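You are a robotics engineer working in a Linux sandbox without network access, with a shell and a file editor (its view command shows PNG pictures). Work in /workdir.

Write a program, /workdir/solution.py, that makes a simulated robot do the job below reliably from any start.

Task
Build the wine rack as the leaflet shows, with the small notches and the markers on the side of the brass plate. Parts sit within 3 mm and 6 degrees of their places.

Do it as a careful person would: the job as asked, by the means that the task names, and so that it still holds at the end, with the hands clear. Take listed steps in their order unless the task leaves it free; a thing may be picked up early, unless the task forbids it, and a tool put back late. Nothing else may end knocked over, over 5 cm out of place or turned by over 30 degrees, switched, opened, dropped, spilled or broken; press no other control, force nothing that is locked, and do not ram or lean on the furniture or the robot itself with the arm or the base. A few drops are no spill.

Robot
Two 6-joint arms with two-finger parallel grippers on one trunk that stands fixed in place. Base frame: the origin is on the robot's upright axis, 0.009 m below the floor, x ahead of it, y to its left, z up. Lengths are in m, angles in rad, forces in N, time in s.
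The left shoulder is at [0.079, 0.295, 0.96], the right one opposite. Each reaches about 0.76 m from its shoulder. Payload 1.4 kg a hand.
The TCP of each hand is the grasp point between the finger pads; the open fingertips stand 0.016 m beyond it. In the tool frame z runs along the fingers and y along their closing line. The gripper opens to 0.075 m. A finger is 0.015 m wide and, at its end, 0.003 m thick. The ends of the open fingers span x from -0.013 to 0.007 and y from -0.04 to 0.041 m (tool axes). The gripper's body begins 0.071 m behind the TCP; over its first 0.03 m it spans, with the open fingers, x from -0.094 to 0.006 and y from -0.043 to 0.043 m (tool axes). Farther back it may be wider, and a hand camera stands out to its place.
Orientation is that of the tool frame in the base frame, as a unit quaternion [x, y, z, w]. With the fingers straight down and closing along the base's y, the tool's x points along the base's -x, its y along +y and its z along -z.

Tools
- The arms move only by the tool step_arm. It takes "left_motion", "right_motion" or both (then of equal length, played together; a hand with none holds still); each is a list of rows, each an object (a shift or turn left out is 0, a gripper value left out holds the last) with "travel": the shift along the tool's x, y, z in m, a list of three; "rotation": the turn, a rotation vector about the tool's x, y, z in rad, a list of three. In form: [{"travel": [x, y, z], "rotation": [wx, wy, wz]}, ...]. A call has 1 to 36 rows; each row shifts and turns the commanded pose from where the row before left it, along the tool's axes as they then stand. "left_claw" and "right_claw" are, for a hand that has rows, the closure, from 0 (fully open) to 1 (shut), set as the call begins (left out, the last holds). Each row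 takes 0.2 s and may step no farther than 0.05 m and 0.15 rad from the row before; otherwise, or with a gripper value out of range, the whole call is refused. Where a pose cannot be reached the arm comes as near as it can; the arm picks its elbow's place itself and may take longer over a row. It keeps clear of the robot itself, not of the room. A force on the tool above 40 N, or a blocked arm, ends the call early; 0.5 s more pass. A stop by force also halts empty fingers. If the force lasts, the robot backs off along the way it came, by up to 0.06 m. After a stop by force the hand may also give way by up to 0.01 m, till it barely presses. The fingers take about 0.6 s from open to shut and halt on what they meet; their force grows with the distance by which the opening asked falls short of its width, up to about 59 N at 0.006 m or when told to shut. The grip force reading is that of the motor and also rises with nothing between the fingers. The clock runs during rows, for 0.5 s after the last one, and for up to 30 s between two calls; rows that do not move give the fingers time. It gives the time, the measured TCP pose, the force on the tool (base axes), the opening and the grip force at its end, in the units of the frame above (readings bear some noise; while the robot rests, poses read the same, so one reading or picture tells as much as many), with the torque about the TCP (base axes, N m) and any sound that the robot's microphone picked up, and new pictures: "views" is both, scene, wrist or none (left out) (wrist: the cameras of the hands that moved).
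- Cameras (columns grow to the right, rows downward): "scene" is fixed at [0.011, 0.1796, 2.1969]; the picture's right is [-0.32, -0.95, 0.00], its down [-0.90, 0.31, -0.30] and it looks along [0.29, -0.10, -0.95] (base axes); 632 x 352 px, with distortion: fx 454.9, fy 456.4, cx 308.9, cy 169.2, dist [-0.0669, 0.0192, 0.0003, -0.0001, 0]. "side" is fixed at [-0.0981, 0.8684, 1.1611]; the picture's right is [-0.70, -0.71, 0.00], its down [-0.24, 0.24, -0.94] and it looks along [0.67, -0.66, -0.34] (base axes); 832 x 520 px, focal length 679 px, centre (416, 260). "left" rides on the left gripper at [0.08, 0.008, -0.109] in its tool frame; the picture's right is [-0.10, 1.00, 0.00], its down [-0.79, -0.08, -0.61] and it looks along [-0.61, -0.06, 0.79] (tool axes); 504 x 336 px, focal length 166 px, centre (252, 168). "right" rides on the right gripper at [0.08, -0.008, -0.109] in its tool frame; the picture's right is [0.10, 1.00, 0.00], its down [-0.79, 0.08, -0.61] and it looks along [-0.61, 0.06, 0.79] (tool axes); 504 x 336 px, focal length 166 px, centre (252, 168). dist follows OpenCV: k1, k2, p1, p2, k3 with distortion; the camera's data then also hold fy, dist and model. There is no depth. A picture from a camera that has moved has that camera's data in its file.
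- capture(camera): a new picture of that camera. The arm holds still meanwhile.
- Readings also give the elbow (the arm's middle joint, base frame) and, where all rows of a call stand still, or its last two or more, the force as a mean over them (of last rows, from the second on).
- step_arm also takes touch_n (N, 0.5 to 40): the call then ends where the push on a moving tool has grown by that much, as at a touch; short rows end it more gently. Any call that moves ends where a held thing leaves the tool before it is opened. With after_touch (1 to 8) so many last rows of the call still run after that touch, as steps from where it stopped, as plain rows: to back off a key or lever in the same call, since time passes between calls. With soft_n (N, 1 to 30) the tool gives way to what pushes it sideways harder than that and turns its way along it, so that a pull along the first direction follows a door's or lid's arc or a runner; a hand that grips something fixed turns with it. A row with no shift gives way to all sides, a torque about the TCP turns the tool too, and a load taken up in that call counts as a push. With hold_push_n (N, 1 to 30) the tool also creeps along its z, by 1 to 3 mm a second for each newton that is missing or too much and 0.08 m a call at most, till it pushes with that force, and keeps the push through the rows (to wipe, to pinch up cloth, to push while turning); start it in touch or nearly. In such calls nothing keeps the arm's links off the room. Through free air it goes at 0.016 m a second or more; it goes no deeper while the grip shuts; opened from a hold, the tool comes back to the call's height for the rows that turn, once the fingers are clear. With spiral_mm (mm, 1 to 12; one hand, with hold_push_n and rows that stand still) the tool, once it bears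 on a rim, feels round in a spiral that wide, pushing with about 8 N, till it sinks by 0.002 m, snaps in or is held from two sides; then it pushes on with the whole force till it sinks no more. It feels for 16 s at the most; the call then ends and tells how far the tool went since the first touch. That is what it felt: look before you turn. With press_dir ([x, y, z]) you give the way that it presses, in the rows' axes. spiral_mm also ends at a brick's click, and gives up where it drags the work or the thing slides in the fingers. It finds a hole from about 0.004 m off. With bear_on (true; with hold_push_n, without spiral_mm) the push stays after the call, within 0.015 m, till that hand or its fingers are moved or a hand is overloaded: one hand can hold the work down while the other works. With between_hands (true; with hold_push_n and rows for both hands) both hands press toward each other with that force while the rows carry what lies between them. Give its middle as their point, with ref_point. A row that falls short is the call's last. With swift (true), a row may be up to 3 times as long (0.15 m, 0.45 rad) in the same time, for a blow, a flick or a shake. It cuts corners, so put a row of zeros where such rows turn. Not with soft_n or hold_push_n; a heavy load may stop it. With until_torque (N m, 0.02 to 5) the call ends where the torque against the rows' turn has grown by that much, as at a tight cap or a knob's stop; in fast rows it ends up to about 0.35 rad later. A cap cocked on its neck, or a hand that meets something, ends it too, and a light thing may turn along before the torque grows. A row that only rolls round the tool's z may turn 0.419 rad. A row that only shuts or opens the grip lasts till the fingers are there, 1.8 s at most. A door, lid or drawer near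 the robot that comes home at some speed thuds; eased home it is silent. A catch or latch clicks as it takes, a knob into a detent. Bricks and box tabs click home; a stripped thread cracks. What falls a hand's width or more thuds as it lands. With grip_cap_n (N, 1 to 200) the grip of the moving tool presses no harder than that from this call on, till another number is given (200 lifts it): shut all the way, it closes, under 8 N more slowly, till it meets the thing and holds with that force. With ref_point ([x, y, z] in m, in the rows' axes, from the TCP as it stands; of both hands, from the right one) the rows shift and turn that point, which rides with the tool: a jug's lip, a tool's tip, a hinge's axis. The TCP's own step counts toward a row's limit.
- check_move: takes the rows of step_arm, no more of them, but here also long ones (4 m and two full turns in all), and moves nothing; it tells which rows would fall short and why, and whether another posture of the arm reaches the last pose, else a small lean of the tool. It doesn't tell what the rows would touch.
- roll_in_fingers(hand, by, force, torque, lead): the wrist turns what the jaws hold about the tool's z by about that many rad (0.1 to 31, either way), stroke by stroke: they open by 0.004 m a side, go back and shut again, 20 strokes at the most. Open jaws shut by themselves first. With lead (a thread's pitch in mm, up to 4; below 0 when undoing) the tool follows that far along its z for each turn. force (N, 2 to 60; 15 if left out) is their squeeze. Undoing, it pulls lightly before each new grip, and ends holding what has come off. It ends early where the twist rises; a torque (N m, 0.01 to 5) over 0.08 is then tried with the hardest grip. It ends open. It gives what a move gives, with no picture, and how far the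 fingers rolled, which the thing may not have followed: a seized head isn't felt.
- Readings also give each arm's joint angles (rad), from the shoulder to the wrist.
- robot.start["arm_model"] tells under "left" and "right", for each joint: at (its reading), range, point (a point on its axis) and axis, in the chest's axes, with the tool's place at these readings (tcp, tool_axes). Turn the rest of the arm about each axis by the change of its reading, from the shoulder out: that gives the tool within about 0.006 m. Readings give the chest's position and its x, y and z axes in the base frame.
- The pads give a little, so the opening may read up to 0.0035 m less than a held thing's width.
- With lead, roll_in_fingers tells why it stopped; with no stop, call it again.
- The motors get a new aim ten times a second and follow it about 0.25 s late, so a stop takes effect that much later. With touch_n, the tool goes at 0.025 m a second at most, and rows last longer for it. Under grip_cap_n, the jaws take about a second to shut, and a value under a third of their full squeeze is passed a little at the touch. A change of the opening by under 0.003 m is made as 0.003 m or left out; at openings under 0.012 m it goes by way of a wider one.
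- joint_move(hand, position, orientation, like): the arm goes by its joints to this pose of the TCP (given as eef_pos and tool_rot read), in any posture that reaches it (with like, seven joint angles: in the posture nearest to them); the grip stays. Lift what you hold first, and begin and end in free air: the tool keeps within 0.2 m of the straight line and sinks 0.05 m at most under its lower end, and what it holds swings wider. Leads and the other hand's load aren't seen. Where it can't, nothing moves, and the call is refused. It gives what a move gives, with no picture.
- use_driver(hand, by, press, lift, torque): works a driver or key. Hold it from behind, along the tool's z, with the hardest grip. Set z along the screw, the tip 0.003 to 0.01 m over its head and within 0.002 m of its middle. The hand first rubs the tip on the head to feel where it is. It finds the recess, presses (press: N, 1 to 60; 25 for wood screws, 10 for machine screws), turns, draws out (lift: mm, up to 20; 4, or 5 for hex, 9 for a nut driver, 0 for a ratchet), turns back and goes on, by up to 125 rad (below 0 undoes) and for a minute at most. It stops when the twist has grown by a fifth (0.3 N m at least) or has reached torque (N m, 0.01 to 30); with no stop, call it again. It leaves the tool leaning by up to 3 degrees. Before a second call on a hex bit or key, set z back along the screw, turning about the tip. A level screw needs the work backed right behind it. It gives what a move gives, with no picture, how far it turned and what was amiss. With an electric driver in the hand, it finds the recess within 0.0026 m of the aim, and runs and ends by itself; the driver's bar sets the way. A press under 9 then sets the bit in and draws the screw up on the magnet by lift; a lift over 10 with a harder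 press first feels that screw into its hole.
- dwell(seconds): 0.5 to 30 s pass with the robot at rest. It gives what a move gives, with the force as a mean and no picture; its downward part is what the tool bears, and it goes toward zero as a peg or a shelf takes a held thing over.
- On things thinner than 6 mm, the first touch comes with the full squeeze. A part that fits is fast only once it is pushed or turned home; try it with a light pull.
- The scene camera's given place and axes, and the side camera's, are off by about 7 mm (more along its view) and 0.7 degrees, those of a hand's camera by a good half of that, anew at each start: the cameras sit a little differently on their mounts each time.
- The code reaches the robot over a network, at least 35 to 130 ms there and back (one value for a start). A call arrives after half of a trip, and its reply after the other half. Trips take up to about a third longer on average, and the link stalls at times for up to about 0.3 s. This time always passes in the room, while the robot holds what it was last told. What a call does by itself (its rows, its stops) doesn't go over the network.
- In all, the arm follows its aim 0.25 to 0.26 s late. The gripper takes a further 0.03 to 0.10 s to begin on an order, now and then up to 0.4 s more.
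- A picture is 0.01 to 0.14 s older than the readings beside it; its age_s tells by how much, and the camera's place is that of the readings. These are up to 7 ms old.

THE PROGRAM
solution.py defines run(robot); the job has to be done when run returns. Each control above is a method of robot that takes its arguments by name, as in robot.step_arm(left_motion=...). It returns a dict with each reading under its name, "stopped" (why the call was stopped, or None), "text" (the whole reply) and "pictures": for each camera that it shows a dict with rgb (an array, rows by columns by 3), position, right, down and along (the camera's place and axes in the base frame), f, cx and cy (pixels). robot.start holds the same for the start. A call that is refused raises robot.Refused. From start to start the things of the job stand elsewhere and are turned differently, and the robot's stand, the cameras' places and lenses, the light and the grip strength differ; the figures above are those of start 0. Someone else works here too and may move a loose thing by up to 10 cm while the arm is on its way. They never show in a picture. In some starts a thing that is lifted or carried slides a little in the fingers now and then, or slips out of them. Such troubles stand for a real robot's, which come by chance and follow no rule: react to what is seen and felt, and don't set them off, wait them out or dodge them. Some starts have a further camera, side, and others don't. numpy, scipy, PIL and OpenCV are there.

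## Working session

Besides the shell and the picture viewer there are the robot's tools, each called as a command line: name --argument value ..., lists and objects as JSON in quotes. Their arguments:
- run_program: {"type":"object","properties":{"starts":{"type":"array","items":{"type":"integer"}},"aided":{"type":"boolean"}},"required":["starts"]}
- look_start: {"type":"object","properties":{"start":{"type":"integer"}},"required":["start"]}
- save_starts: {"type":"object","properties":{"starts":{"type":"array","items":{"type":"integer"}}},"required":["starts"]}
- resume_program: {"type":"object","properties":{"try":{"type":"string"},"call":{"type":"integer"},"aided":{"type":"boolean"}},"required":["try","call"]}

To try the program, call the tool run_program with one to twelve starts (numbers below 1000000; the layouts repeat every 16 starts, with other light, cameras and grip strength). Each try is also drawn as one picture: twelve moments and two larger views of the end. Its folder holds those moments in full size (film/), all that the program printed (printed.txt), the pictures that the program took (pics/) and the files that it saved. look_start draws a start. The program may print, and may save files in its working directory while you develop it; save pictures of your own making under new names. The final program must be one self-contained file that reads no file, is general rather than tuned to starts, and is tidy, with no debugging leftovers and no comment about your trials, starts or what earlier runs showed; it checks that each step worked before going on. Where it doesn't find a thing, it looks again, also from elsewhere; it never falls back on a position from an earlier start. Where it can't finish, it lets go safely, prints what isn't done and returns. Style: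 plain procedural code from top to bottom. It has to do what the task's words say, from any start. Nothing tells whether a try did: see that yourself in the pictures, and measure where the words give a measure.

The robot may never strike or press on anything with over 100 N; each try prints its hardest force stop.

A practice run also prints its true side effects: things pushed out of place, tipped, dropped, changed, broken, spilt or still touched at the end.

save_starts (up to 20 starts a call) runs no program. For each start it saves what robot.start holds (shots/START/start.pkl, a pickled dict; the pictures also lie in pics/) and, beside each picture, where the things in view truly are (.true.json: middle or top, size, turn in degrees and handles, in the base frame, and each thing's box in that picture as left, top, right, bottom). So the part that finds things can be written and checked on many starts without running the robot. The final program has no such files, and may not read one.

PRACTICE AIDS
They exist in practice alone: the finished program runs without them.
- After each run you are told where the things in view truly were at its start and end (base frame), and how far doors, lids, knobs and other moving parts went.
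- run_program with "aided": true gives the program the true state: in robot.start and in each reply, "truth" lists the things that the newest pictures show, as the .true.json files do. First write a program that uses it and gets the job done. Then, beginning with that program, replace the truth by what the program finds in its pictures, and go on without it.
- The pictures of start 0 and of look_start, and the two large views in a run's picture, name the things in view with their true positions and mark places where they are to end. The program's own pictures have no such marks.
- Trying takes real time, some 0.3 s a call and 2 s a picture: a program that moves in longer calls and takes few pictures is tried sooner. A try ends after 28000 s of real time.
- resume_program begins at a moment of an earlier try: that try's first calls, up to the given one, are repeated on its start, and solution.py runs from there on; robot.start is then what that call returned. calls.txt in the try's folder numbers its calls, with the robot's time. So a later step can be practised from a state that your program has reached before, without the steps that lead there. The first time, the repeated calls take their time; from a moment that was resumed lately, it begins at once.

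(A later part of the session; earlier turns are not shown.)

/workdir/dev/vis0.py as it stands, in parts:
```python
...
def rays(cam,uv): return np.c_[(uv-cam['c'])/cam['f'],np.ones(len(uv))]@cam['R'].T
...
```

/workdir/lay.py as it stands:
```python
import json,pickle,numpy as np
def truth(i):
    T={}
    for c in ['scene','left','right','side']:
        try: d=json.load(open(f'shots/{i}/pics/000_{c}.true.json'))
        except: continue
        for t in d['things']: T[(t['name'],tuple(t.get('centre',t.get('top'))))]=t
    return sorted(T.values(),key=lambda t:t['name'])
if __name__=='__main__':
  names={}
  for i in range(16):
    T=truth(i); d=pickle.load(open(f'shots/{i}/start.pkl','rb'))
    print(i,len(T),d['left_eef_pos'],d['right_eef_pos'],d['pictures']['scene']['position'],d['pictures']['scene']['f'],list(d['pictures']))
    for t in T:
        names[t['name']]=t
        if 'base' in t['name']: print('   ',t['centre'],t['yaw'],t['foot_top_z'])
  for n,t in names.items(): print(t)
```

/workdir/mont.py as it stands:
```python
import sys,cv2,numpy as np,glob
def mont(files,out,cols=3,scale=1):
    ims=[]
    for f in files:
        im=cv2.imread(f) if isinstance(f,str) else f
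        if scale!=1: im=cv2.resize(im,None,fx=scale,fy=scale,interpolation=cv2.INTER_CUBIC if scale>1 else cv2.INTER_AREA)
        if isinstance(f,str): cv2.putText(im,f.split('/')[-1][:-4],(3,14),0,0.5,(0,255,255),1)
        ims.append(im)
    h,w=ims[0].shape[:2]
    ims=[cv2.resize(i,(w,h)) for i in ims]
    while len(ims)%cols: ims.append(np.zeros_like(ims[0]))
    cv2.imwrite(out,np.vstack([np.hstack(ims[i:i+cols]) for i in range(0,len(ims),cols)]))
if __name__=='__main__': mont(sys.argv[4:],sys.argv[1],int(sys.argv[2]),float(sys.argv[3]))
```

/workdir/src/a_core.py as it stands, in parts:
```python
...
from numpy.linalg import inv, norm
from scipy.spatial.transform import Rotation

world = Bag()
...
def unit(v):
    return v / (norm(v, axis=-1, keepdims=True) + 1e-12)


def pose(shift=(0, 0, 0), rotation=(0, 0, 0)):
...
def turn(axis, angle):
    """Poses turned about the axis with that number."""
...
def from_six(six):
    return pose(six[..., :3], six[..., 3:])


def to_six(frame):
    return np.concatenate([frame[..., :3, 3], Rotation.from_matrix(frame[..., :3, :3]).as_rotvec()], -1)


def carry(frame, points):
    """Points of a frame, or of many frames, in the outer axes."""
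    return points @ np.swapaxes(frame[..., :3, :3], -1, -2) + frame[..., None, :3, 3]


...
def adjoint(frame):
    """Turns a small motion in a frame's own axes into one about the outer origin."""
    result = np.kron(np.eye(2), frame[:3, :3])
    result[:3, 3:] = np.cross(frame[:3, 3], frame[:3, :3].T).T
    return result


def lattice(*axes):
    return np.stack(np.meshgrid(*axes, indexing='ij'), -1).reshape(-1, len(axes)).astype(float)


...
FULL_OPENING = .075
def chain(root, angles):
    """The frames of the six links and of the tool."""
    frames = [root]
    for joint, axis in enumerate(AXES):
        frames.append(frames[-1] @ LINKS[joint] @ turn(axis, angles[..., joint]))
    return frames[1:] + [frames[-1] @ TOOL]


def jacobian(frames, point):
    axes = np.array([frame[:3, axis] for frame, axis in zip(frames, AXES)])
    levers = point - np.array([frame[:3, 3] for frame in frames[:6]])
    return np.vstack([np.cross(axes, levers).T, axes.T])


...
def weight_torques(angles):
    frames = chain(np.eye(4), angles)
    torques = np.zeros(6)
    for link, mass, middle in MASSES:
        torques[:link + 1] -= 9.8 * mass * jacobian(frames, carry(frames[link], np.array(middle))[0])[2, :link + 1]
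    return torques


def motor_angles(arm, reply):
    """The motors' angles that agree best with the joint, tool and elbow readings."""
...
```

View /workdir/v/a.png

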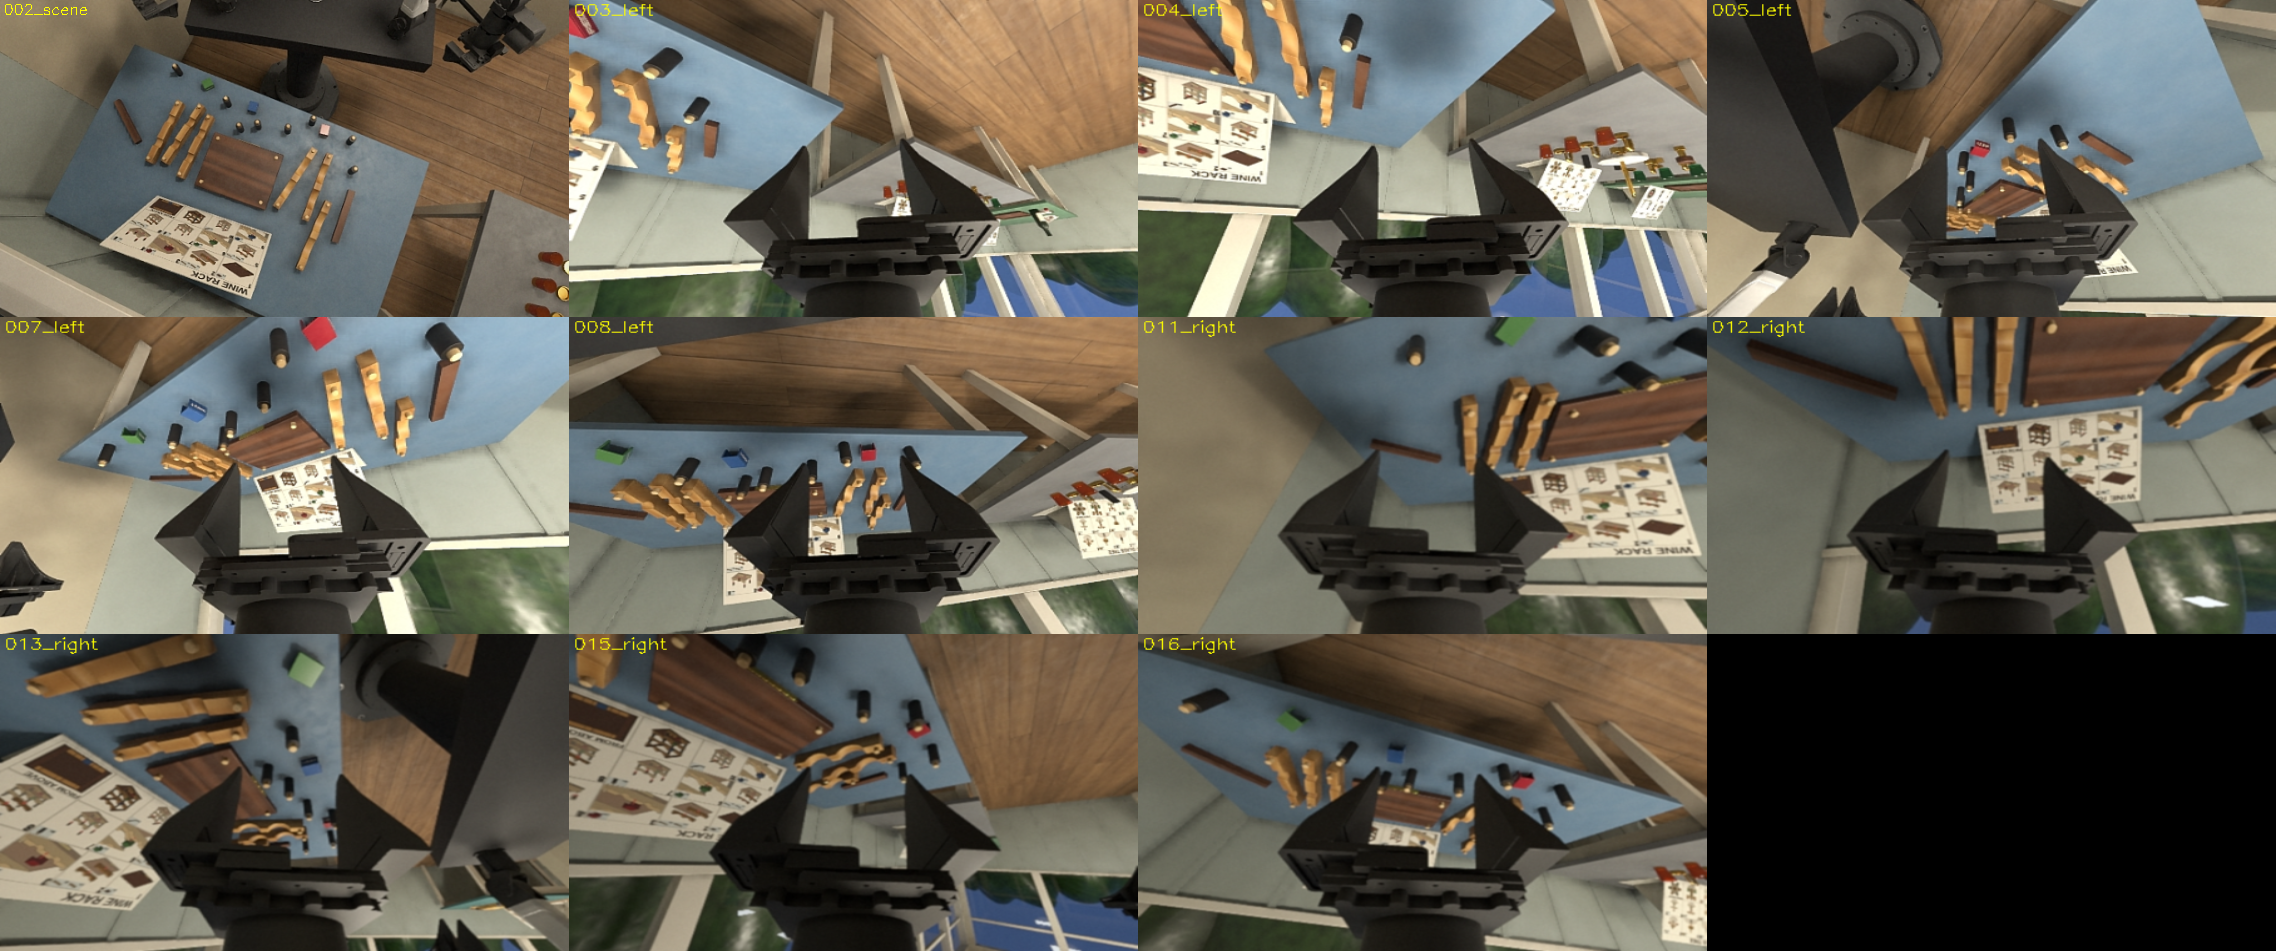

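```bash
cd /workdir && cat > src/b_shapes.py <<'EOF'


# ---------------------------------------------------------------- shapes of the things and of the robot

OTHER, TABLE, OAK, DOWEL, WALNUT, BLACK, RED, GREEN, BLUE, PAPER = range(10)
MARKERS = {'red marker': RED, 'green marker': GREEN, 'blue marker': BLUE}
RAILS = {'neck rail': (.0167, .012), 'bottle rail': (.04, .02)}
PEG_X, PEG_Y, PEG_RADIUS, PEG_HEIGHT = .108, .08, .006, .014
BASE_HEIGHT, RAIL_HEIGHT, POST_HEIGHT, BAR_HEIGHT, MARKER_HEIGHT, MARKER_ROOF = .022, .04, .058, .018, .029, .004
EDGE_STEP = .003
CORNERS = lattice((-1, 1), (-1, 1), (0,))
BOX_FACES = np.vstack([np.eye(3), -np.eye(3)])


def new_shape():
    """Convex solids hide things, edges and tubes are matched to pictures, blocks are kept clear of."""
    return Bag(solids=[], edges=[], tubes=[], blocks=[])


def add_edge(shape, start, end, face, other_face, colour, step):
    count = max(1, round(norm(end - start) / step))
    for share in (np.arange(count) + .5) / count:
        shape.edges.append(np.r_[start + share * (end - start), (end - start) / count, face, other_face, colour])


def add_prism(shape, profile, half_width, colour, step=EDGE_STEP):
    """A body with a flat foot, from its anticlockwise profile in x and z."""
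    points = np.insert(np.array(profile, float), 1, 0, axis=1)
    following = np.roll(points, -1, 0)
    faces = np.cross(Y, unit(following - points))
    for start, end, face, last_face in zip(points, following, faces, np.roll(faces, 1, 0)):
        for side in (-Y, Y):
            add_edge(shape, start + half_width * side, end + half_width * side, face, side, colour, step)
        if face @ last_face < .85:
            add_edge(shape, start - half_width * Y, start + half_width * Y, face, last_face, colour, step)
        if face[2] > .01:
            limits = np.array([start[0], -end[0], half_width, half_width, 0, face @ start])
            shape.solids.append((np.array([X, -X, Y, -Y, -Z, face]), limits, colour))


def add_beam(shape, length, width, height, colour, top=()):
    foot = .0009
    add_prism(shape, [(-length / 2, foot), (length / 2, foot), (length / 2, height), *top, (-length / 2, height)],
              width / 2, colour)
    shape.blocks.append((pose(height / 2 * Z), (length / 2, width / 2, height / 2, 0)))


def add_tube(shape, foot, height, radius, chamfer, colour):
    count = 16 if chamfer else 24
    out = turn(2, np.arange(count) * 2 * np.pi / count)[:, :3, 0]
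    up, slope, rim = np.tile(Z, (count, 1)), unit(out + Z), foot + (height - chamfer) * Z
    rings = [(foot, radius, out, -up), (rim, radius, out, slope if chamfer else up)]
    if chamfer:
        rings.append((foot + height * Z, radius - chamfer, slope, up))
    for middle, size, face, other_face in rings:
        along = np.cross(Z, out) * 2 * np.pi * size / count
        shape.edges += list(np.c_[middle + size * out, along, face, other_face, np.full(count, colour)])
    limits = np.r_[out @ foot + radius * np.cos(np.pi / count), slope @ rim + radius / 2 ** .5, foot[2] + height, -foot[2]]
    shape.solids.append((np.vstack([out, slope, Z, -Z]), limits, colour))
    for level in np.arange(EDGE_STEP / 2, height - chamfer, EDGE_STEP):
        shape.tubes.append(np.r_[foot + level * Z, radius, colour])
    shape.blocks.append((pose(foot + height / 2 * Z), (0, 0, height / 2, radius)))


def make_shape(kind):
    shape, pegs = new_shape(), []
    if kind == 'base':
        add_beam(shape, .2587, .1987, BASE_HEIGHT - .0006, WALNUT)
        pegs = CORNERS * [PEG_X, PEG_Y, 0] + BASE_HEIGHT * Z
    elif kind in RAILS:
        radius, depth = RAILS[kind]
        arc = np.linspace(1, -1, 11) * np.arccos(1 - depth / radius)
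        notches = [(middle + radius * np.sin(angle), RAIL_HEIGHT - depth + radius * (1 - np.cos(angle)))
                   for middle in (.046, -.046) for angle in arc]
        add_beam(shape, .24, .024, RAIL_HEIGHT, OAK, notches)
        pegs = lattice((-PEG_X, PEG_X), (0,), (RAIL_HEIGHT,))
    elif kind == 'post':
        add_tube(shape, 0 * Z, POST_HEIGHT, .0119, 0, BLACK)
        pegs = [POST_HEIGHT * Z]
    elif kind == 'top bar':
        add_beam(shape, .184, .024, BAR_HEIGHT, WALNUT)
    elif kind in MARKERS:
        add_beam(shape, .0356, .0305, MARKER_HEIGHT, MARKERS[kind])
        shape.edges = [edge for edge in shape.edges if edge[2] > .001 or edge[4] == 0]
        walls = [(.0152, -.0122, 0), (-.0122, .0152, 0), (.0152, .0152, MARKER_ROOF - MARKER_HEIGHT)]
        shape.solids = [(BOX_FACES, np.array([.0178, left, MARKER_HEIGHT, .0178, right, foot]), MARKERS[kind])
                        for left, right, foot in walls]
    else:
        add_prism(shape, [(-.083, 0), (.083, .255), (.08, .26)], .205, PAPER, .015)
        shape.blocks = [(pose(.13 * Z, .566 * Y), (.003, .21, .156, 0)), (pose(), (.09, .21, .003, 0))]
    for peg in pegs:
        add_tube(shape, peg, PEG_HEIGHT, PEG_RADIUS, .0013, DOWEL)
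    shape.edges, shape.tubes = np.array(shape.edges), np.reshape(shape.tubes, (-1, 5))
    shape.low, shape.high = shape.edges[:, :3].min(0) * [1, 1, 0], shape.edges[:, :3].max(0)
    shape.middle, shape.colour = (shape.low + shape.high) / 2, shape.solids[0][2]
    points = world.random.uniform(shape.low, shape.high, (400, 3))
    within = [(points @ faces.T < limits).all(1) for faces, limits, colour in shape.solids if colour == shape.colour]
    shape.inside = points[np.any(within, 0)][:60]
    if kind == 'leaflet':
        shape.inside[:, 2] = (shape.inside[:, 0] + .083) * 1.56
    shape.balls = np.vstack([shape.edges[::4, :4] * [1, 1, 1, 0], shape.tubes[4:-4:4, :4]])
    return shape


def strut(start, end, radius, count):
    return np.c_[np.linspace(start, end, count), np.broadcast_to(radius, count)]


FINGER = [np.vstack([strut((.003, .0015, .0145), (.0015, .005, -.012), np.linspace(.002, .005, 5), 5),
                     strut((-.008, .0015, .0145), (-.03, .005, -.012), np.linspace(.002, .005, 5), 5),
                     strut((-.001, .008, -.023), (-.005, .0115, -.05), np.linspace(.008, .012, 3), 3),
                     strut((-.04, .008, -.023), (-.058, .0115, -.05), np.linspace(.008, .012, 3), 3),
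                     strut((-.01, .004, -.005), (-.03, .0115, -.05), np.linspace(.004, .012, 4), 4)]),
          strut((-.005, .0115, -.062), (-.083, .0115, -.064), .013, 4)]
HAND = [lattice(np.linspace(-.08, -.006, 4), np.linspace(-.033, .033, 4), (-.076,), (.016,)),
        strut((-.044, 0, -.11), (-.044, 0, -.19), .033, 3),
        np.vstack([strut((0, 0, -.125), (.06, 0, -.125), .008, 4), (.089, 0, -.121, .024)])]
LIMBS = [(1, strut((0, 0, 0), (0, 0, .264), .05, 4)), (2, strut((.03, 0, .055), (.245, 0, .06), .04, 5)),
         (3, strut((.065, 0, -.074), (.03, 0, -.02), .04, 2))]
SHELF = (pose([0, 0, .833]), (.155, .44, .035, 0))
HEAD = np.vstack([strut((-.02, -.08, 1.52), (-.02, .08, 1.52), .11, 3)])


def hand_balls(opening):
    """Balls, as centre and radius in the tool's axes, for each convex piece of the hand."""
    return [(piece + [0, opening / 2, 0, 0]) * [1, side, 1, 1] for side in (1, -1) for piece in FINGER] + HAND


def carry_balls(frame, balls):
    centres = carry(frame, balls[:, :3])
    return np.concatenate([centres, np.broadcast_to(balls[:, 3:], centres.shape[:-1] + (1,))], -1)


def arm_balls(frames, opening):
    return ([carry_balls(frames[link], piece) for link, piece in LIMBS]
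            + [carry_balls(frames[6], piece) for piece in hand_balls(opening)])
EOF
cat > src/c_estimate.py <<'EOF'


# ---------------------------------------------------------------- what is known, and how well
#
# One Kalman filter holds all poses. Each node has a pose in its parent's axes and six numbers of
# error. An arm has its joints' offsets, their give under weight and their passing play instead.

ARM_SPREAD = np.array([[.008, .008, .008, .055, .035, .045], [1e-5, .0005, .0005, .003, .003, .001],
                       [.003, .002, .002, .003, .003, .003]])
ARM_GIVE = [0, .0008, .0001, .008, .004, 0]
KINDS = (['base', 'leaflet'] + 3 * ['neck rail'] + 3 * ['bottle rail'] + 2 * ['top bar'] + 8 * ['post']
         + list(MARKERS))


def add_node(parent, local, spread, **more):
    start = sum(len(node.spread) for node in world.nodes)
    node = Bag(parent=parent, local=local, spread=np.ravel(spread), span=slice(start, start + np.size(spread)), **more)
    world.nodes.append(node)
    return node


def camera_pose(picture):
    axes = np.array([picture['right'], picture['down'], picture['along']]).T
    return pose(picture['position'], Rotation.from_matrix(axes).as_rotvec())


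def set_up(robot):
    vars(world).clear()
    vars(world).update(robot=robot, random=np.random.default_rng(0), nodes=[], arms=[], cameras={})
    pictures = robot.start['pictures']
    world.table = add_node(None, pose(.74 * Z), [0, 0, .015, 0, 0, 0], edge=None)
    world.cameras['scene'] = add_node(None, camera_pose(pictures['scene']), [.007, .007, .015, .012, .012, .012])
    for name, side in (('left', 1), ('right', -1)):
        shoulder = pose([.06, .3 * side, .96])
        root = add_node(None, shoulder @ turn(1, -.015), [.014, .003, .003, .006, .008, .002])
        arm = add_node(root, np.array([np.zeros(6), ARM_GIVE, np.zeros(6)]), ARM_SPREAD,
                       name=name, side=side, shoulder=shoulder, opening=FULL_OPENING)
        arm.angles = motor_angles(arm, robot.start)
        arm.command = chain(shoulder, arm.angles)[6]
        world.arms.append(arm)
        world.cameras[name] = add_node(arm, inv(arm.command) @ camera_pose(pictures[name]), [.0035] * 3 + [.006] * 3)
    world.shapes = {kind: make_shape(kind) for kind in dict.fromkeys(KINDS)}
    world.things = [add_node(world.table, pose(), np.zeros(6), kind=kind, shape=world.shapes[kind], found=False,
                             slot=None) for kind in KINDS]
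    world.base, world.parts = world.things[0], world.things[2:]
    forget_certainty()


def forget_certainty():
    world.covariance = np.diag(np.concatenate([node.spread for node in world.nodes]) ** 2)


def is_arm(node):
    return any(node is arm for arm in world.arms)


def angle_errors(arm, angles):
    return arm.local[0] + arm.local[1] * weight_torques(angles) + arm.local[2]


def true_angles(arm):
    return arm.angles + angle_errors(arm, arm.angles)


def link_frames(arm):
    return chain(arm.parent.local, true_angles(arm))


def where(node):
    if node is None:
        return np.eye(4)
    return link_frames(node)[6] if is_arm(node) else where(node.parent) @ node.local


def slopes_of(node):
    """How the filter's errors move a node, as a small motion about the origin."""
    if node is None:
        return np.zeros((6, len(world.covariance)))
    slopes = slopes_of(node.parent)
    if is_arm(node):
        joints = jacobian(link_frames(node), np.zeros(3))
        slopes[:, node.span] = np.hstack([joints, joints * weight_torques(node.angles), joints])
    else:
        slopes[:, node.span] = adjoint(where(node))
    return slopes


def correct(errors):
    for node in world.nodes:
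        error = errors[node.span]
        node.local = node.local + error.reshape(3, 6) if is_arm(node) else node.local @ from_six(error)


def take_readings(reply):
    for arm in world.arms:
        angles = motor_angles(arm, reply)
        moved = norm(angles - arm.angles)
        arm.angles, arm.opening = angles, reply[arm.name + '_width']
        kept = (.85 if moved > .002 else .98) * np.exp(-moved / .4)
        play = slice(arm.span.stop - 6, arm.span.stop)
        arm.local = arm.local * [[1], [1], [kept]]
        world.covariance[play] *= kept
        world.covariance[:, play] *= kept
        world.covariance[play, play] += (1 - kept ** 2) * np.diag(ARM_SPREAD[2] ** 2)


def attach(thing, parent):
    """From now on the thing moves with another parent."""
    change = np.eye(len(world.covariance))
    change[thing.span] = inv(adjoint(where(thing))) @ (slopes_of(thing) - slopes_of(parent))
    world.covariance = change @ world.covariance @ change.T
    thing.local, thing.parent = inv(where(parent)) @ where(thing), parent


def in_own_axes(thing, frame, spread):
    """The covariance of motions that have this spread in the axes of a frame."""
    slopes = adjoint(inv(where(thing)) @ frame) * spread
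    return slopes @ slopes.T


def disturbance(thing):
    """The covariance of a knock or a slide, for a thing on the table, on the rack or in a hand."""
    if is_arm(thing.parent):
        return in_own_axes(thing, where(thing.parent), [.004, .0005, .004, .01, .1, .01])
    if thing.parent is world.base:
        slide = .005 if thing.kind in MARKERS else .001
        return np.diag(np.square([slide, .001, .003, .02, .03, .005]))
    spin = .004 / max(.015, thing.shape.high[0])
    return in_own_axes(thing, pose(where(thing)[:3, 3]), [.005, .005, .0001, .001, .001, spin])


def loosen(thing, share=1):
    world.covariance[thing.span, thing.span] += share ** 2 * disturbance(thing)


def assume(thing, parent, frame, share):
    """Forgets where a thing was and puts it at a pose, within a share of a disturbance."""
    thing.parent, thing.local, thing.found = parent, inv(where(parent)) @ frame, True
    world.covariance[thing.span] = world.covariance[:, thing.span] = 0
    loosen(thing, share)


def constrain(thing, wanted, frame, spread):
    """Takes in that a thing has the wanted pose on its parent, within a spread in the axes of a frame."""
    noise = in_own_axes(thing, frame, spread)
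    gain = world.covariance[:, thing.span] @ inv(world.covariance[thing.span, thing.span] + noise)
    gap = adjoint(inv(where(thing)) @ frame) @ to_six(inv(frame) @ wanted @ inv(where(thing)) @ frame)
    world.covariance = world.covariance - gain @ world.covariance[thing.span]
    correct(gain @ gap)


def found_things():
    return [thing for thing in world.things if thing.found]


def held_by(arm):
    return next((thing for thing in found_things() if thing.parent is arm), None)
EOF
cat > src/d_vision.py <<'EOF'


# ---------------------------------------------------------------- pictures

# Colour, mean and spread of (red/green, blue/green, brightness) as logarithms against the table's,
# correlation of the first two, weight.
COLOURS = [(TABLE, (0, 0, 0), (.035, .032, .3), -.7, 1), (TABLE, (.03, -.03, -.7), (.05, .05, .3), -.7, .15),
           (OAK, (.41, -.54, -.1), (.06, .1, .45), -.8, 1), (DOWEL, (.31, -.41, .25), (.06, .1, .4), -.87, 1),
           (WALNUT, (.44, -.31, -.42), (.07, .06, .3), -.8, 1), (BLACK, (.14, -.11, -1.05), (.065, .06, .27), -.7, 1),
           (RED, (1, -.04, -.3), (.3, .05, .35), .7, 1), (RED, (.4, -.11, .45), (.15, .04, .25), 0, .2),
           (GREEN, (-.19, -.53, -.1), (.09, .13, .35), .85, 1), (BLUE, (-.27, .3, -.25), (.09, .1, .4), -.85, .5),
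           (PAPER, (.25, -.25, .55), (.05, .05, .2), -.7, 1)]


def tints(image):
    logs = np.log(image + 8)
    return np.dstack([logs[..., 0] - logs[..., 1], logs[..., 2] - logs[..., 1], logs.mean(2)])


def make_view(name, picture):
    image, focal = picture['rgb'], picture['f']
    centre = np.array([picture['cx'], picture['cy']]) - .5
    if 'dist' in picture:
        lens, ideal = (np.array([[focal, 0, centre[0]], [0, down, centre[1]], [0, 0, 1]])
                       for down in (picture['fy'], focal))
        image = cv2.undistort(image, lens, np.array(picture['dist'], float), None, ideal)
    camera = world.cameras[name]
    return Bag(camera=camera, frame=where(camera), image=image.astype(np.float32), focal=focal, centre=centre,
               size=np.array(image.shape[1::-1]), colours=None)


def project(view, points):
    local = (points - view.frame[:3, 3]) @ view.frame[:3, :3]
    return local[..., :2] / np.maximum(local[..., 2:], 1e-4) * view.focal + view.centre


def pixel_index(view, pixels):
    """Rows and columns; what lies outside lands on the picture's rim, which counts as hidden."""
    return tuple(np.clip(pixels[..., axis] + .5, 0, view.size[axis] - 1).astype(int) for axis in (1, 0))


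def balance_colours(views):
    """Learns how each camera shows the table, the bluest large surface in front of the robot."""
    spots = lattice(np.arange(.33, .7, .01), np.arange(-.4, .4, .01), (table_height(),))
    for camera in world.cameras.values():
        samples = []
        for view in views:
            if view.camera is camera:
                pixels = project(view, spots)
                pixels = pixels[((pixels > 0) & (pixels < view.size)).all(1)]
                samples.append(tints(cv2.blur(view.image, (3, 3)))[pixel_index(view, pixels)])
        samples = np.vstack(samples)
        samples = samples[samples[:, 2] > np.percentile(samples[:, 2], 80) - .7]
        warmth = samples[:, 0] - samples[:, 1]
        camera.table_tint = np.median(samples[warmth < np.percentile(warmth, 8) + .1], 0)


def colour_chances(view):
    tint = tints(cv2.GaussianBlur(view.image, (0, 0), .5)) - view.camera.table_tint
    chances = np.zeros((PAPER + 1,) + tint.shape[:2], np.float32)
    chances[OTHER] = 3
    for colour, mean, spread, link, weight in COLOURS:
        red, blue, light = ((tint[..., i] - mean[i]) / spread[i] for i in range(3))
        distance = (red * red + blue * blue - 2 * link * red * blue) / (1 - link ** 2) + light * light
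        chances[colour] += weight / np.prod(spread) / (1 - link ** 2) ** .5 * cv2.pow(1 + distance / 7, -5)
    chances /= chances.sum(0)
    chances[OAK], chances[DOWEL] = chances[OAK] + .7 * chances[DOWEL], chances[DOWEL] + .6 * chances[OAK]
    return chances


def cover(view, mask, balls):
    """Paints the hull of some balls into a mask."""
    points = (balls[:, None, :3] + balls[:, None, 3:] * unit(lattice(*3 * [(-1, 0, 1)]))).reshape(-1, 3)
    points = points[(points - view.frame[:3, 3]) @ view.frame[:3, 2] > .015]
    if len(points):
        cv2.fillConvexPoly(mask, cv2.convexHull(np.round(project(view, points)).astype(np.int32)), 1)


def hidden_by_robot(view):
    mask = np.zeros(view.image.shape[:2], np.uint8)
    cover(view, mask, HEAD)
    for arm in world.arms:
        pieces = arm_balls(link_frames(arm), arm.opening)
        for piece in pieces[:-1] if view.camera.parent is arm else pieces:
            cover(view, mask, piece)
    mask[[0, -1]] = mask[:, [0, -1]] = 1
    return cv2.dilate(mask, np.ones((7, 7), np.uint8)) > 0


def table_height():
    return world.table.local[2, 3]


# ---------------------------------------------------------------- fitting outlines to a picture

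def entry(faces, limits, origin, rays):
    """How far along each ray a convex solid begins."""
    slopes = faces @ rays.T + 1e-12
    crossings = (limits - faces @ origin)[:, None] / slopes
    enters, leaves = np.where(slopes < 0, crossings, 0).max(0), np.where(slopes > 0, crossings, np.inf).min(0)
    return np.where(enters < leaves, enters, np.inf)


def cast(things, origin, rays):
    """How far along each ray the first thing lies, and its colour."""
    depths, colours = np.full(len(rays), np.inf), np.full(len(rays), OTHER)
    for thing in things:
        back = inv(where(thing))
        start, local = carry(back, origin)[0], rays @ back[:3, :3].T
        near = np.flatnonzero(entry(BOX_FACES, np.r_[thing.shape.high, -thing.shape.low] + 1e-4, start, local) < depths)
        for faces, limits, colour in thing.shape.solids if len(near) else ():
            depth = entry(faces, limits, start, local[near])
            first = depth < depths[near]
            depths[near[first]], colours[near[first]] = depth[first], colour
    return depths, colours


def edges_from(thing, eye):
    """Point, step, two face normals and colour of each piece of edge, with the sides of tubes as seen."""
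    frame, tubes, edges = where(thing), thing.shape.tubes, [thing.shape.edges]
    toward = (carry(inv(frame), eye) - tubes[:, :3])[:, :2]
    for side in (-1, 1):
        angle = np.arctan2(*toward.T[::-1]) + side * np.arccos(np.minimum(tubes[:, 3] / norm(toward, axis=1), 1))
        out, before, after = (turn(2, angle + step)[:, :3, 0] for step in (0, -.1, .1))
        edges.append(np.c_[tubes[:, :3] + tubes[:, 3:4] * out, 0 * out + EDGE_STEP * Z, before, after, tubes[:, 4]])
    edges = np.vstack(edges)
    vectors = edges[:, :12].reshape(-1, 4, 3) @ frame[:3, :3].T
    vectors[:, 0] += frame[:3, 3]
    return vectors, edges[:, 12].astype(int)


def outline(view, things):
    """The pieces of edge that a view should show."""
    eye = view.frame[:3, 3]
    edges, colours = zip(*[edges_from(thing, eye) for thing in things])
    owners = np.repeat(np.arange(len(things)), [len(colour) for colour in colours])
    edges, colours = np.concatenate(edges), np.concatenate(colours)
    facing = ((eye - edges[:, :1]) * edges[:, 2:]).sum(2) > 0
    keep = np.flatnonzero(facing.any(1) & ~view.hidden[pixel_index(view, project(view, edges[:, 0]))])
    lifted = edges[keep, 0] + 3e-4 * (edges[keep, 2:] * facing[keep, :, None]).sum(1)
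    keep = keep[cast(found_things(), eye, lifted - eye)[0] > .995]
    points, steps, outward = edges[keep, 0], edges[keep, 1], edges[keep, 2:].sum(1)
    pixels = project(view, points)
    along = project(view, points + steps / 2) - project(view, points - steps / 2)
    normals = unit(along[:, ::-1] * [1, -1])
    normals[((project(view, points + 1e-4 * outward) - pixels) * normals).sum(1) < 0] *= -1
    beside = np.c_[(pixels + 1.5 * normals - view.centre) / view.focal, np.ones(len(keep))] @ view.frame[:3, :3].T
    rim = ~facing[keep].all(1) & (cast(found_things(), eye, beside)[1] != colours[keep])
    local = (points - eye) @ view.frame[:3, :3]
    pull = np.c_[normals, -(normals * local[:, :2]).sum(1) / local[:, 2]] @ view.frame[:3, :3].T
    pull *= view.focal / local[:, 2:]
    return Bag(points=points, pixels=pixels, normals=normals, weights=np.minimum(norm(along, axis=1) / 3, 1),
               colours=colours[keep], owners=owners[keep], rim=rim, slopes=np.c_[pull, np.cross(points, pull)])


def edge_candidates(view, lines):
    """Offsets along each normal at which the picture changes most, and how clear the changes are."""
    offsets = np.arange(-6.5, 6.6, .5)
    pixels = lines.pixels[:, None] + offsets[:, None] * lines.normals[:, None]
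    profile = sum(cv2.remap(view.image, (pixels + side * lines.normals[:, None, ::-1] * [1, -1]).astype(np.float32),
                            None, cv2.INTER_CUBIC, borderMode=cv2.BORDER_REPLICATE) for side in (-1, 0, 1)) / 3
    change = norm(profile[:, 3:] - profile[:, :-3] + profile[:, 2:-1] - profile[:, 1:-2], axis=2) / 2
    before, here, after = change[:, :-2], change[:, 1:-1], change[:, 2:]
    peak = (here > before) & (here >= after)
    places = offsets[2:-3] + .25 + .25 * peak * (before - after) / np.minimum(before - 2 * here + after, -1e-6)
    return places, peak * here ** 2 / (here ** 2 + 12 ** 2)


def nearest_edges(candidates, expected, tolerance):
    gaps = candidates[0] - expected[:, None]
    votes = candidates[1] * np.exp(-.5 * (gaps / tolerance) ** 2)
    total = votes.sum(1)
    return expected + (votes * gaps).sum(1) / (total + 1e-9), total / (total + .15)


def rough_motion(view, lines, covariance):
    """The small motion of an outline that best lays it round patches of its colours."""
    picks = world.random.choice(len(lines.rim), min(300, 2 * lines.rim.sum()),
                                p=lines.weights * lines.rim / (lines.weights @ lines.rim))
    points, normals, colours = lines.points[picks], lines.normals[picks], lines.colours[picks]
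    pivot = pose(points.mean(0))
    covariance = inv(adjoint(pivot)) @ covariance @ inv(adjoint(pivot)).T + 1e-10 * np.eye(6)
    used, colours = np.unique(colours, return_inverse=True)
    motions = world.random.multivariate_normal(np.zeros(6), covariance, 2000)
    motions[0] = 0
    for blur in (4, 3, 2.5, 2, 1.5, 1.2, 1):
        chances = np.array([cv2.GaussianBlur(view.colours[colour], (0, 0), blur) * ~view.hidden for colour in used])
        pixels = project(view, carry(pivot @ from_six(motions) @ inv(pivot), points))
        inner, outer = (chances[(colours, *pixel_index(view, pixels + side * (blur + .5) * normals))] for side in (-1, 1))
        scores = (inner - .8 * outer).mean(1)
        scores = scores / max(scores.max(), .1) - .004 * (motions @ inv(covariance) * motions).sum(1)
        best = motions[np.argsort(-scores)[:25]]
        scatter = world.random.multivariate_normal(np.zeros(6), .35 * np.cov(best.T) + 1e-4 * covariance, 700)
        motions = np.vstack([best[0], best[world.random.integers(25, size=700)] + scatter])
    return adjoint(pivot) @ motions[0]


def rough_fit(view, things):
    """Brings what is too uncertain for the edge fit near its place, the whole scene first."""
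    errors, covariance = np.zeros(len(world.covariance)), world.covariance
    standing = [thing for thing in things if not is_arm(thing.parent)]
    groups = [standing] + [[thing] + [child for child in things if child.parent is thing] for thing in things]
    lines = outline(view, things)
    for number, group in enumerate(groups):
        members = [index for index, thing in enumerate(things) if any(thing is member for member in group)]
        chosen = Bag(**{name: values[np.isin(lines.owners, members)] for name, values in vars(lines).items()})
        if chosen.weights @ chosen.rim < (8 if number else 40):
            continue
        leader = group[0] if number else min((things[index] for index in np.unique(chosen.owners)), key=own_spread)
        slopes = slopes_of(leader) - slopes_of(view.camera)
        spread = slopes @ covariance @ slopes.T
        blurred = np.percentile((chosen.slopes @ spread * chosen.slopes).sum(1), 80) ** .5 > 1.5
        motion = rough_motion(view, chosen, 2 * spread) if blurred else np.zeros(6)
        sharpness = 8 * chosen.slopes.T @ chosen.slopes / len(chosen.slopes)
        gain = covariance @ slopes.T @ np.linalg.solve(np.eye(6) + sharpness @ spread, sharpness)
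        covariance = covariance - gain @ slopes @ covariance
        if blurred:
            errors += gain @ motion
            correct(gain @ motion)
            view.frame = where(view.camera)
            lines = outline(view, things)
    return errors


def own_spread(thing):
    return np.diag(world.covariance)[thing.span][:3].sum() ** .5


def edge_information(lines, chosen, offsets, trust):
    """What one thing's edges say on its motion, less what small flaws of the picture could explain."""
    normals, pixels = lines.normals[chosen], lines.pixels[chosen] - lines.pixels[chosen].mean(0)
    pixels = pixels / (pixels.std() * 1.4 + 1)
    flaws = .15 * np.c_[normals, normals * pixels[:, :1], normals * pixels[:, 1:], 1.5 * lines.rim[chosen]]
    columns = np.c_[lines.slopes[chosen], offsets[chosen], flaws]
    sums = columns.T * (trust * lines.weights)[chosen] / .35 ** 2 @ columns
    sums = sums[:7, :7] - sums[:7, 7:] @ np.linalg.solve(sums[7:, 7:] + np.eye(7), sums[7:, :7])
    return sums[:6, :6], sums[:6, 6]


def fine_fit(view, things, errors):
    """Updates the filter from the edges, and tells for each thing how much likelier it is that it moved."""
    for tolerances in ((2.5, 2, 1.5, 1.2), (1, .8, .7)):
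        lines = outline(view, things)
        seen = np.unique(lines.owners)
        if not len(seen):
            return np.zeros(len(things))
        candidates, expected = edge_candidates(view, lines), np.zeros(len(lines.owners))
        slopes = (np.array([slopes_of(things[index]) for index in seen]) - slopes_of(view.camera)).reshape(-1, len(errors))
        cross = world.covariance @ slopes.T
        for tolerance in tolerances:
            offsets, trust = nearest_edges(candidates, expected, tolerance)
            blocks, pulls = zip(*[edge_information(lines, lines.owners == index, offsets, trust) for index in seen])
            sharpness = block_diag(*blocks)
            damping = inv(np.eye(len(slopes)) + sharpness @ slopes @ cross)
            surprise = damping @ (np.concatenate(pulls) + sharpness @ slopes @ errors)
            step = cross @ surprise - errors
            expected = (lines.slopes * (slopes @ step).reshape(-1, 6)[np.searchsorted(seen, lines.owners)]).sum(1)
        correct(step)
        errors, view.frame = errors + step, where(view.camera)
    weight = damping @ sharpness
    covariance = world.covariance - cross @ weight @ cross.T
    world.covariance = (covariance + covariance.T) / 2
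    odds = []
    for thing in things:
        own, knock = slopes[:, thing.span], disturbance(thing)
        widened = np.eye(6) + knock @ own.T @ weight @ own
        odds.append((surprise @ own @ np.linalg.solve(widened, knock @ own.T @ surprise)
                     - np.linalg.slogdet(widened)[1]) / 2)
    return np.array(odds)


def judge(view, things):
    """Notes for each thing how much of its outline should show, and which share of that does."""
    lines = outline(view, things)
    trust = np.zeros(0)
    if len(lines.owners):
        trust = nearest_edges(edge_candidates(view, lines), np.zeros(len(lines.owners)), 1)[1]
    inner = pixel_index(view, lines.pixels - 2 * lines.normals)
    for index, thing in enumerate(things):
        weights = lines.weights * lines.rim * (lines.owners == index)
        thing.shown = weights.sum()
        thing.match, thing.tinted = np.array([trust, view.colours[(lines.colours, *inner)]]) @ weights / (thing.shown + 1e-9)
        thing.amiss = thing.shown > 8 and (thing.match < .4 or thing.tinted < .15)


def observe(view):
    """Takes a view into the filter. Things that do not fit are taken as moved and sought nearby."""
    view.frame = where(view.camera)
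    view.hidden = hidden_by_robot(view)
    if view.colours is None:
        view.colours = colour_chances(view)
    things = found_things()
    for thing in things:
        loosen(thing, .03)
    poses, covariance = [node.local for node in world.nodes], world.covariance
    doubts = np.zeros(len(things), int)
    for attempt in range(4):
        for node, local in zip(world.nodes, poses):
            node.local = local
        world.covariance, view.frame = covariance.copy(), where(view.camera)
        for thing, doubt in zip(things, doubts):
            loosen(thing, (0, 1, 3, 0)[doubt])
        fitted = [thing for thing, doubt in zip(things, doubts) if doubt < 3]
        if not fitted:
            return
        odds = np.zeros(len(things))
        odds[doubts < 3] = fine_fit(view, fitted, rough_fit(view, fitted))
        judge(view, things)
        moved = (doubts == 0) & (odds > max(8, odds.max() / 2))
        wrong = (moved | [thing.amiss for thing in things]) & (doubts < 3)
        debug_observe(view, things, attempt, odds, doubts, wrong)  #D
        if not wrong.any():
            return
        doubts += wrong
EOF
cat > src/e_find.py <<'EOF'


# ---------------------------------------------------------------- finding things

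CELL = .004


def map_table(views):
    """Finds the rectangle of the table top."""
    xs, ys = np.arange(.05, 1.2, .01), np.arange(-.95, .95, .01)
    spots = lattice(xs, ys, (table_height(),))
    votes = 0
    for view in views:
        index = pixel_index(view, project(view, spots))
        votes = votes + (view.colours[TABLE][index] - .5) * ~view.hidden[index] * (1 if view.camera.parent else 3)
    mask = cv2.morphologyEx((votes > 0).reshape(len(xs), -1).astype(np.uint8), cv2.MORPH_OPEN, np.ones((3, 3), np.uint8))
    labels = cv2.connectedComponents(cv2.dilate(mask, np.ones((5, 5), np.uint8)))[1].ravel() * mask.ravel()
    top = spots[labels == np.bincount(labels[labels > 0]).argmax(), :2]
    middle, size, angle = cv2.minAreaRect(top.astype(np.float32))
    world.table.edge = pose([*middle, 0], np.radians(angle) * Z), np.array(size) / 2


def table_margin(points):
    frame, half = world.table.edge
    return (half - abs((points - frame[:3, 3]) @ frame[:3, :2])).min(-1)


def resting_poses(thing, fallen):
    """The ways a thing can lie on the table, with its middle over the origin."""
    turns = [pose()]
    if fallen and thing.kind not in ('base', 'leaflet'):
        turns.append(turn(0, np.pi / 2))
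    if fallen and thing.kind in MARKERS:
        turns += [turn(0, np.pi), turn(1, np.pi / 2)]
    corners = lattice(*zip(thing.shape.low, thing.shape.high))
    return [pose(-np.r_[carry(way, corners).mean(0)[:2], carry(way, corners)[:, 2].min()]) @ way for way in turns]


def unexplained(view, colour):
    """For each pixel, how much it speaks for a thing of that colour that has not been found yet."""
    mask = view.hidden.astype(np.uint8)
    for thing in found_things():
        points = carry(where(thing), thing.shape.edges[:, :3])
        points = points[(points - view.frame[:3, 3]) @ view.frame[:3, 2] > .015]
        if len(points) and thing.shape.colour == colour:
            cv2.fillConvexPoly(mask, cv2.convexHull(np.round(project(view, points)).astype(np.int32)), 1)
    gain = (1.2 * view.colours[colour] - view.colours[TABLE] - .2) * (mask == 0)
    return gain, np.where(mask, .3 * ~view.hidden, 1)


def evidence(views, maps, points):
    total, count = 0, .3
    for view, (gain, weight) in zip(views, maps):
        index = pixel_index(view, project(view, points))
        total, count = total + gain[index], count + weight[index]
    return total / count


def detect(thing, views, fallen=False):
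    """Seeks a thing all over the table."""
    shape, cell = thing.shape, CELL * (1 + 2 * (thing.kind in ('base', 'leaflet')))
    maps = [unexplained(view, shape.colour) for view in views]
    spots = lattice(np.arange(.1, 1.1, cell), np.arange(-.9, .9, cell), (table_height(),))
    spots = spots[table_margin(spots) > min(shape.high[:2])]

    def merit(frames):
        points = carry(frames, shape.inside)
        return np.where(table_margin(points) > 0, evidence(views, maps, points), -1).mean(-1)

    best, best_merit = None, .25
    for rest in resting_poses(thing, fallen):
        hints = evidence(views, maps, spots + carry(rest, shape.inside).mean(0))
        seeds = spots[hints > max(.1, .4 * hints.max())]
        if not len(seeds):
            continue
        guesses = np.c_[seeds[world.random.integers(len(seeds), size=4000)], world.random.uniform(0, 2 * np.pi, 4000)]
        for step in (3, 2, 1.5, 1, .5, .3):
            frames = pose(guesses[:, :3], guesses[:, 3:] * Z) @ rest
            merits = merit(frames)
            leaders = guesses[np.argsort(-merits)[:20]]
            scatter = world.random.normal(size=(500, 4)) * step * cell * [1, 1, 0, .5 / norm(shape.high)]
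            guesses = np.vstack([leaders, np.repeat(leaders, 25, 0) + scatter])
        if merits.max() > best_merit:
            best, best_merit = frames[merits.argmax()], merits.max()
    debug('detect', thing.kind, best_merit, None if best is None else best[:3, 3])  #D
    if best is not None:
        assume(thing, world.table, best, 1)
    return thing.found


def edge_support(thing, views):
    """The share of a thing's edges that the views show where they should be."""
    support = total = 1e-6
    for view in views:
        lines = outline(view, [thing])
        if len(lines.owners):
            support += nearest_edges(edge_candidates(view, lines), np.zeros(len(lines.owners)), .8)[1] @ lines.weights
            total += lines.weights.sum()
    return support / total


def sort_rails(views):
    """The three rails that fit small notches best are the neck rails."""
    rails, leanings = [part for part in world.parts if part.kind in RAILS], []
    for rail in rails:
        supports = []
        for kind in RAILS:
            rail.shape = world.shapes[kind]
            supports.append(edge_support(rail, views) if rail.found else 0)
        leanings.append(supports[1] - supports[0])
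    debug('rails', np.sort(leanings))  #D
    for rank, index in enumerate(np.argsort(leanings)):
        rails[index].kind = list(RAILS)[rank // 3]
        rails[index].shape = world.shapes[rails[index].kind]


def study(shots):
    """Works out from the readings and views of a look round where the things are and how the arms err."""
    views = [view for reply, view in shots]
    balance_colours(views)

    def go_through():
        for reply, view in shots:
            take_readings(reply)
            observe(view)

    def detect_all(views):
        forget_certainty()
        map_table(views)
        for thing in world.things:
            thing.found = False
        for thing in world.things:
            detect(thing, views)

    for thing in world.things:
        thing.found = False
    take_readings(shots[0][0])
    observe(views[0])
    detect_all(views[:1])
    for thing in found_things():
        loosen(thing, 4)
    go_through()
    sort_rails(views)
    go_through()
    detect_all(views)
    sort_rails(views)
    go_through()
    sort_rails(views)
EOF
sed -i 's/^from scipy.spatial.transform import Rotation/from scipy.linalg import block_diag\nfrom scipy.spatial.transform import Rotation/' src/a_core.py
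cat > src/z_debug.py <<'EOF'


import pickle, time as _time
np.set_printoptions(precision=4, suppress=True, linewidth=170)
DBG = Bag(lines=[], loud=False, pics=[], n=0, draw=False)
def debug(*a):
    s = ' '.join(f'{x:.4g}' if isinstance(x, (float, np.floating)) else str(x) for x in a)
    DBG.lines.append(f'[{DBG.n}] ' + s)
    if DBG.loud: print(s)
def tag(t): return t.kind.split()[0][:4] + str([i for i, x in enumerate(world.things) if x is t][0])
def drawn(view, z=2):
    im = view.image.clip(0, 255).astype(np.uint8)[..., ::-1].copy()
    e = cv2.morphologyEx(view.hidden.astype(np.uint8), cv2.MORPH_GRADIENT, np.ones((2, 2), np.uint8)) > 0
    im[e] = (0, 255, 255)
    im = cv2.resize(im, None, fx=z, fy=z, interpolation=cv2.INTER_CUBIC)
    if found_things():
        o = outline(view, found_things())
        for u, s in zip(o.pixels, o.rim): cv2.circle(im, tuple(np.round(((u + .5) * z - .5) * 16).astype(int).tolist()), 8, (0, 255, 0) if s else (255, 0, 255), -1, cv2.LINE_AA, 4)
    if world.table.edge is not None:
        f, h = world.table.edge; c = carry(f, CORNERS[[0, 1, 3, 2, 0]] * [*h, 0]) + table_height() * Z
        for a, b in zip(c, c[1:]):
            for u in project(view, np.linspace(a, b, 60)): cv2.circle(im, tuple(np.clip(u * z, -99, 9999).astype(int).tolist()), 1, (0, 0, 255), -1)
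    return im
def debug_observe(view, things, attempt, odds, doubts, wrong):
    if wrong.any(): debug('  doubt', attempt, [f'{tag(t)} o{o:.0f} s{t.shown:.0f} m{t.match:.2f} t{t.tinted:.2f}' for t, o, w in zip(things, odds, wrong) if w])
EOF
cat > build.py <<'EOF'
"""python3 build.py [final] -> solution.py ; always writes lib.py (debug version)"""
import sys,glob
fs=sorted(glob.glob('/workdir/src/*.py'))
full=''.join(open(f).read() for f in fs)
open('/workdir/lib.py','w').write(full)
if 'final' in sys.argv:
    full=''.join(l for f in fs if '/z_' not in f for l in open(f) if not l.rstrip().endswith('#D'))
for a in sys.argv[1:]:
    if a.endswith('.py'): full+=open(a).read()
open('/workdir/solution.py','w').write(full)
EOF
cat > t_survey.py <<'EOF'
import os;os.environ['OMP_NUM_THREADS']=os.environ['OPENBLAS_NUM_THREADS']='1'
import sys,glob,time
from lib import *
from mont import mont
from lay import truth
cv2.setNumThreads(1)
KIND={'wine rack base':'base','bottle rail':'bottle rail','neck rail':'neck rail','rack post':'post','red wine marker':'red marker','green wine marker':'green marker'}
def load(s):
    log=pickle.load(open(glob.glob(f'runs/01[01]_start{s}/log.pkl')[0],'rb'))
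    set_up(Bag(start=log[0]));shots=[]
    for r in log[1:]:
        take_readings(r);n=[k for k in r['pictures'] if k!='side'][0];shots.append((r,make_view(n,r['pictures'][n])))
    return shots
def score(s):
    E=[]
    for t in truth(s):
        c=[where(x)[:3,3]-[*t['centre'][:2],t['foot_top_z'][0]] for x in found_things() if x.kind==KIND[t['name']]]
        E.append(min(c,key=norm) if c else np.ones(3))
    E=np.array(E)*1000;m=np.median(E,0)
    return f'missing {[t.kind for t in world.things if not t.found]} med {m.round(1)} max {norm(E-m,axis=1).max():.1f} table {world.table.edge[1]*2}'
if __name__=='__main__':
  for s in map(int,sys.argv[1:]):
    DBG.loud=len(sys.argv)==2;DBG.lines=[]
    shots=load(s);t=time.time();study(shots);print(s,f'{time.time()-t:.0f}s',score(s),[l for l in DBG.lines if 'rails' in l][-1][9:],sum('doubt' in l for l in DBG.lines),flush=True)
    open(f'v/survey{s}.txt','w').write('\n'.join(DBG.lines))
    mont([drawn(v) for r,v in shots],f'v/s{s}.png',3,.6)
    world.robot=None;pickle.dump((vars(world),shots),open(f'v/world{s}.pkl','wb'))
EOF
python3 build.py && python3 t_survey.py 20 | cut -c1-230
```

```text
detect base 0.7511 [ 0.6088 -0.1669  0.74  ]
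detect leaflet 0.5364 [ 0.915  -0.2368  0.74  ]
detect neck rail 0.6994 [ 0.5526 -0.3263  0.74  ]
detect neck rail 0.6921 [ 0.5139 -0.3779  0.74  ]
detect neck rail 0.6922 [ 0.519  -0.4452  0.74  ]
detect bottle rail 0.5929 [0.7765 0.1263 0.74  ]
detect bottle rail 0.5741 [0.6074 0.1163 0.74  ]
detect bottle rail 0.5542 [0.5964 0.0355 0.74  ]
detect top bar 0.7268 [ 0.5009 -0.6029  0.74  ]
detect top bar 0.6333 [0.6945 0.2186 0.74  ]
detect post 0.5346 [ 0.2827 -0.4611  0.74  ]
detect post 0.4731 [ 0.3754 -0.2497  0.74  ]
detect post 0.4221 [ 0.9831 -0.2759  0.74  ]
detect post 0.4098 [ 0.4598 -0.1846  0.74  ]
detect post 0.3763 [ 0.4413 -0.1256  0.74  ]
detect post 0.322 [ 0.9909 -0.2426  0.74  ]
detect post 0.3364 [0.3927 0.0594 0.74  ]
detect post 0.3319 [ 0.436  -0.0218  0.74  ]
detect red marker 0.528 [0.41   0.1101 0.74  ]
detect green marker 0.7095 [ 0.3145 -0.3404  0.74  ]
detect blue marker 0.6271 [ 0.3694 -0.1573  0.74  ]
  doubt 0 ['post15 o0 s17 m0.36 t0.56']
  doubt 0 ['leaf1 o11 s16 m0.64 t0.32']
  doubt 0 ['post16 o-2 s20 m0.59 t0.10']
  doubt 0 ['post16 o3 s30 m0.49 t0.03']
  doubt 0 ['gree19 o1 s21 m0.31 t0.46']
  doubt 0 ['post16 o-3 s33 m0.62 t0.02']
rails [-0.1048 -0.0899 -0.0803  0.0401  0.0514  0.0546]
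  doubt 0 ['gree19 o12 s31 m0.74 t0.60']
  doubt 0 ['gree19 o20 s23 m0.69 t0.87']
detect base 0.9296 [ 0.6029 -0.1579  0.7366]
detect leaflet 0.6681 [ 0.8334 -0.214   0.7366]
detect neck rail 0.8812 [ 0.5107 -0.4442  0.7366]
detect neck rail 0.8614 [ 0.5108 -0.3766  0.7366]
detect neck rail 0.8392 [ 0.5481 -0.3242  0.7366]
detect bottle rail 0.7541 [0.6167 0.1142 0.7366]
detect bottle rail 0.7431 [0.599  0.0362 0.7366]
detect bottle rail 0.7179 [0.7767 0.1265 0.7366]
detect top bar 0.8478 [ 0.4939 -0.6007  0.7366]
detect top bar 0.7717 [0.6999 0.2167 0.7366]
detect post 0.6655 [ 0.3663 -0.2472  0.7366]
detect post 0.6497 [ 0.2762 -0.4559  0.7366]
detect post 0.5946 [ 0.4352 -0.1218  0.7366]
detect post 0.5958 [0.3857 0.0662 0.7366]
detect post 0.547 [ 0.4544 -0.1829  0.7366]
detect post 0.5392 [ 0.4317 -0.0159  0.7366]
detect post 0.5241 [0.4332 0.2109 0.7366]
detect post 0.4772 [0.537  0.228  0.7366]
detect red marker 0.6657 [0.4116 0.114  0.7366]
detect green marker 0.8233 [ 0.306  -0.3346  0.7366]
detect blue marker 0.6496 [ 0.3684 -0.154   0.7366]
rails [-0.0977 -0.0609 -0.055   0.0608  0.0754  0.0912]
  doubt 0 ['leaf1 o25 s64 m0.82 t0.88']
rails [-0.123  -0.1104 -0.1055  0.0682  0.0799  0.0947]
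20 26s missing [] med [-15.   -1.2   1.3] max 3.3 table [1.2025 0.7085]  [-0.123  -0.1104 -0.1055  0.0682  0.0799  0.0947] 9
```

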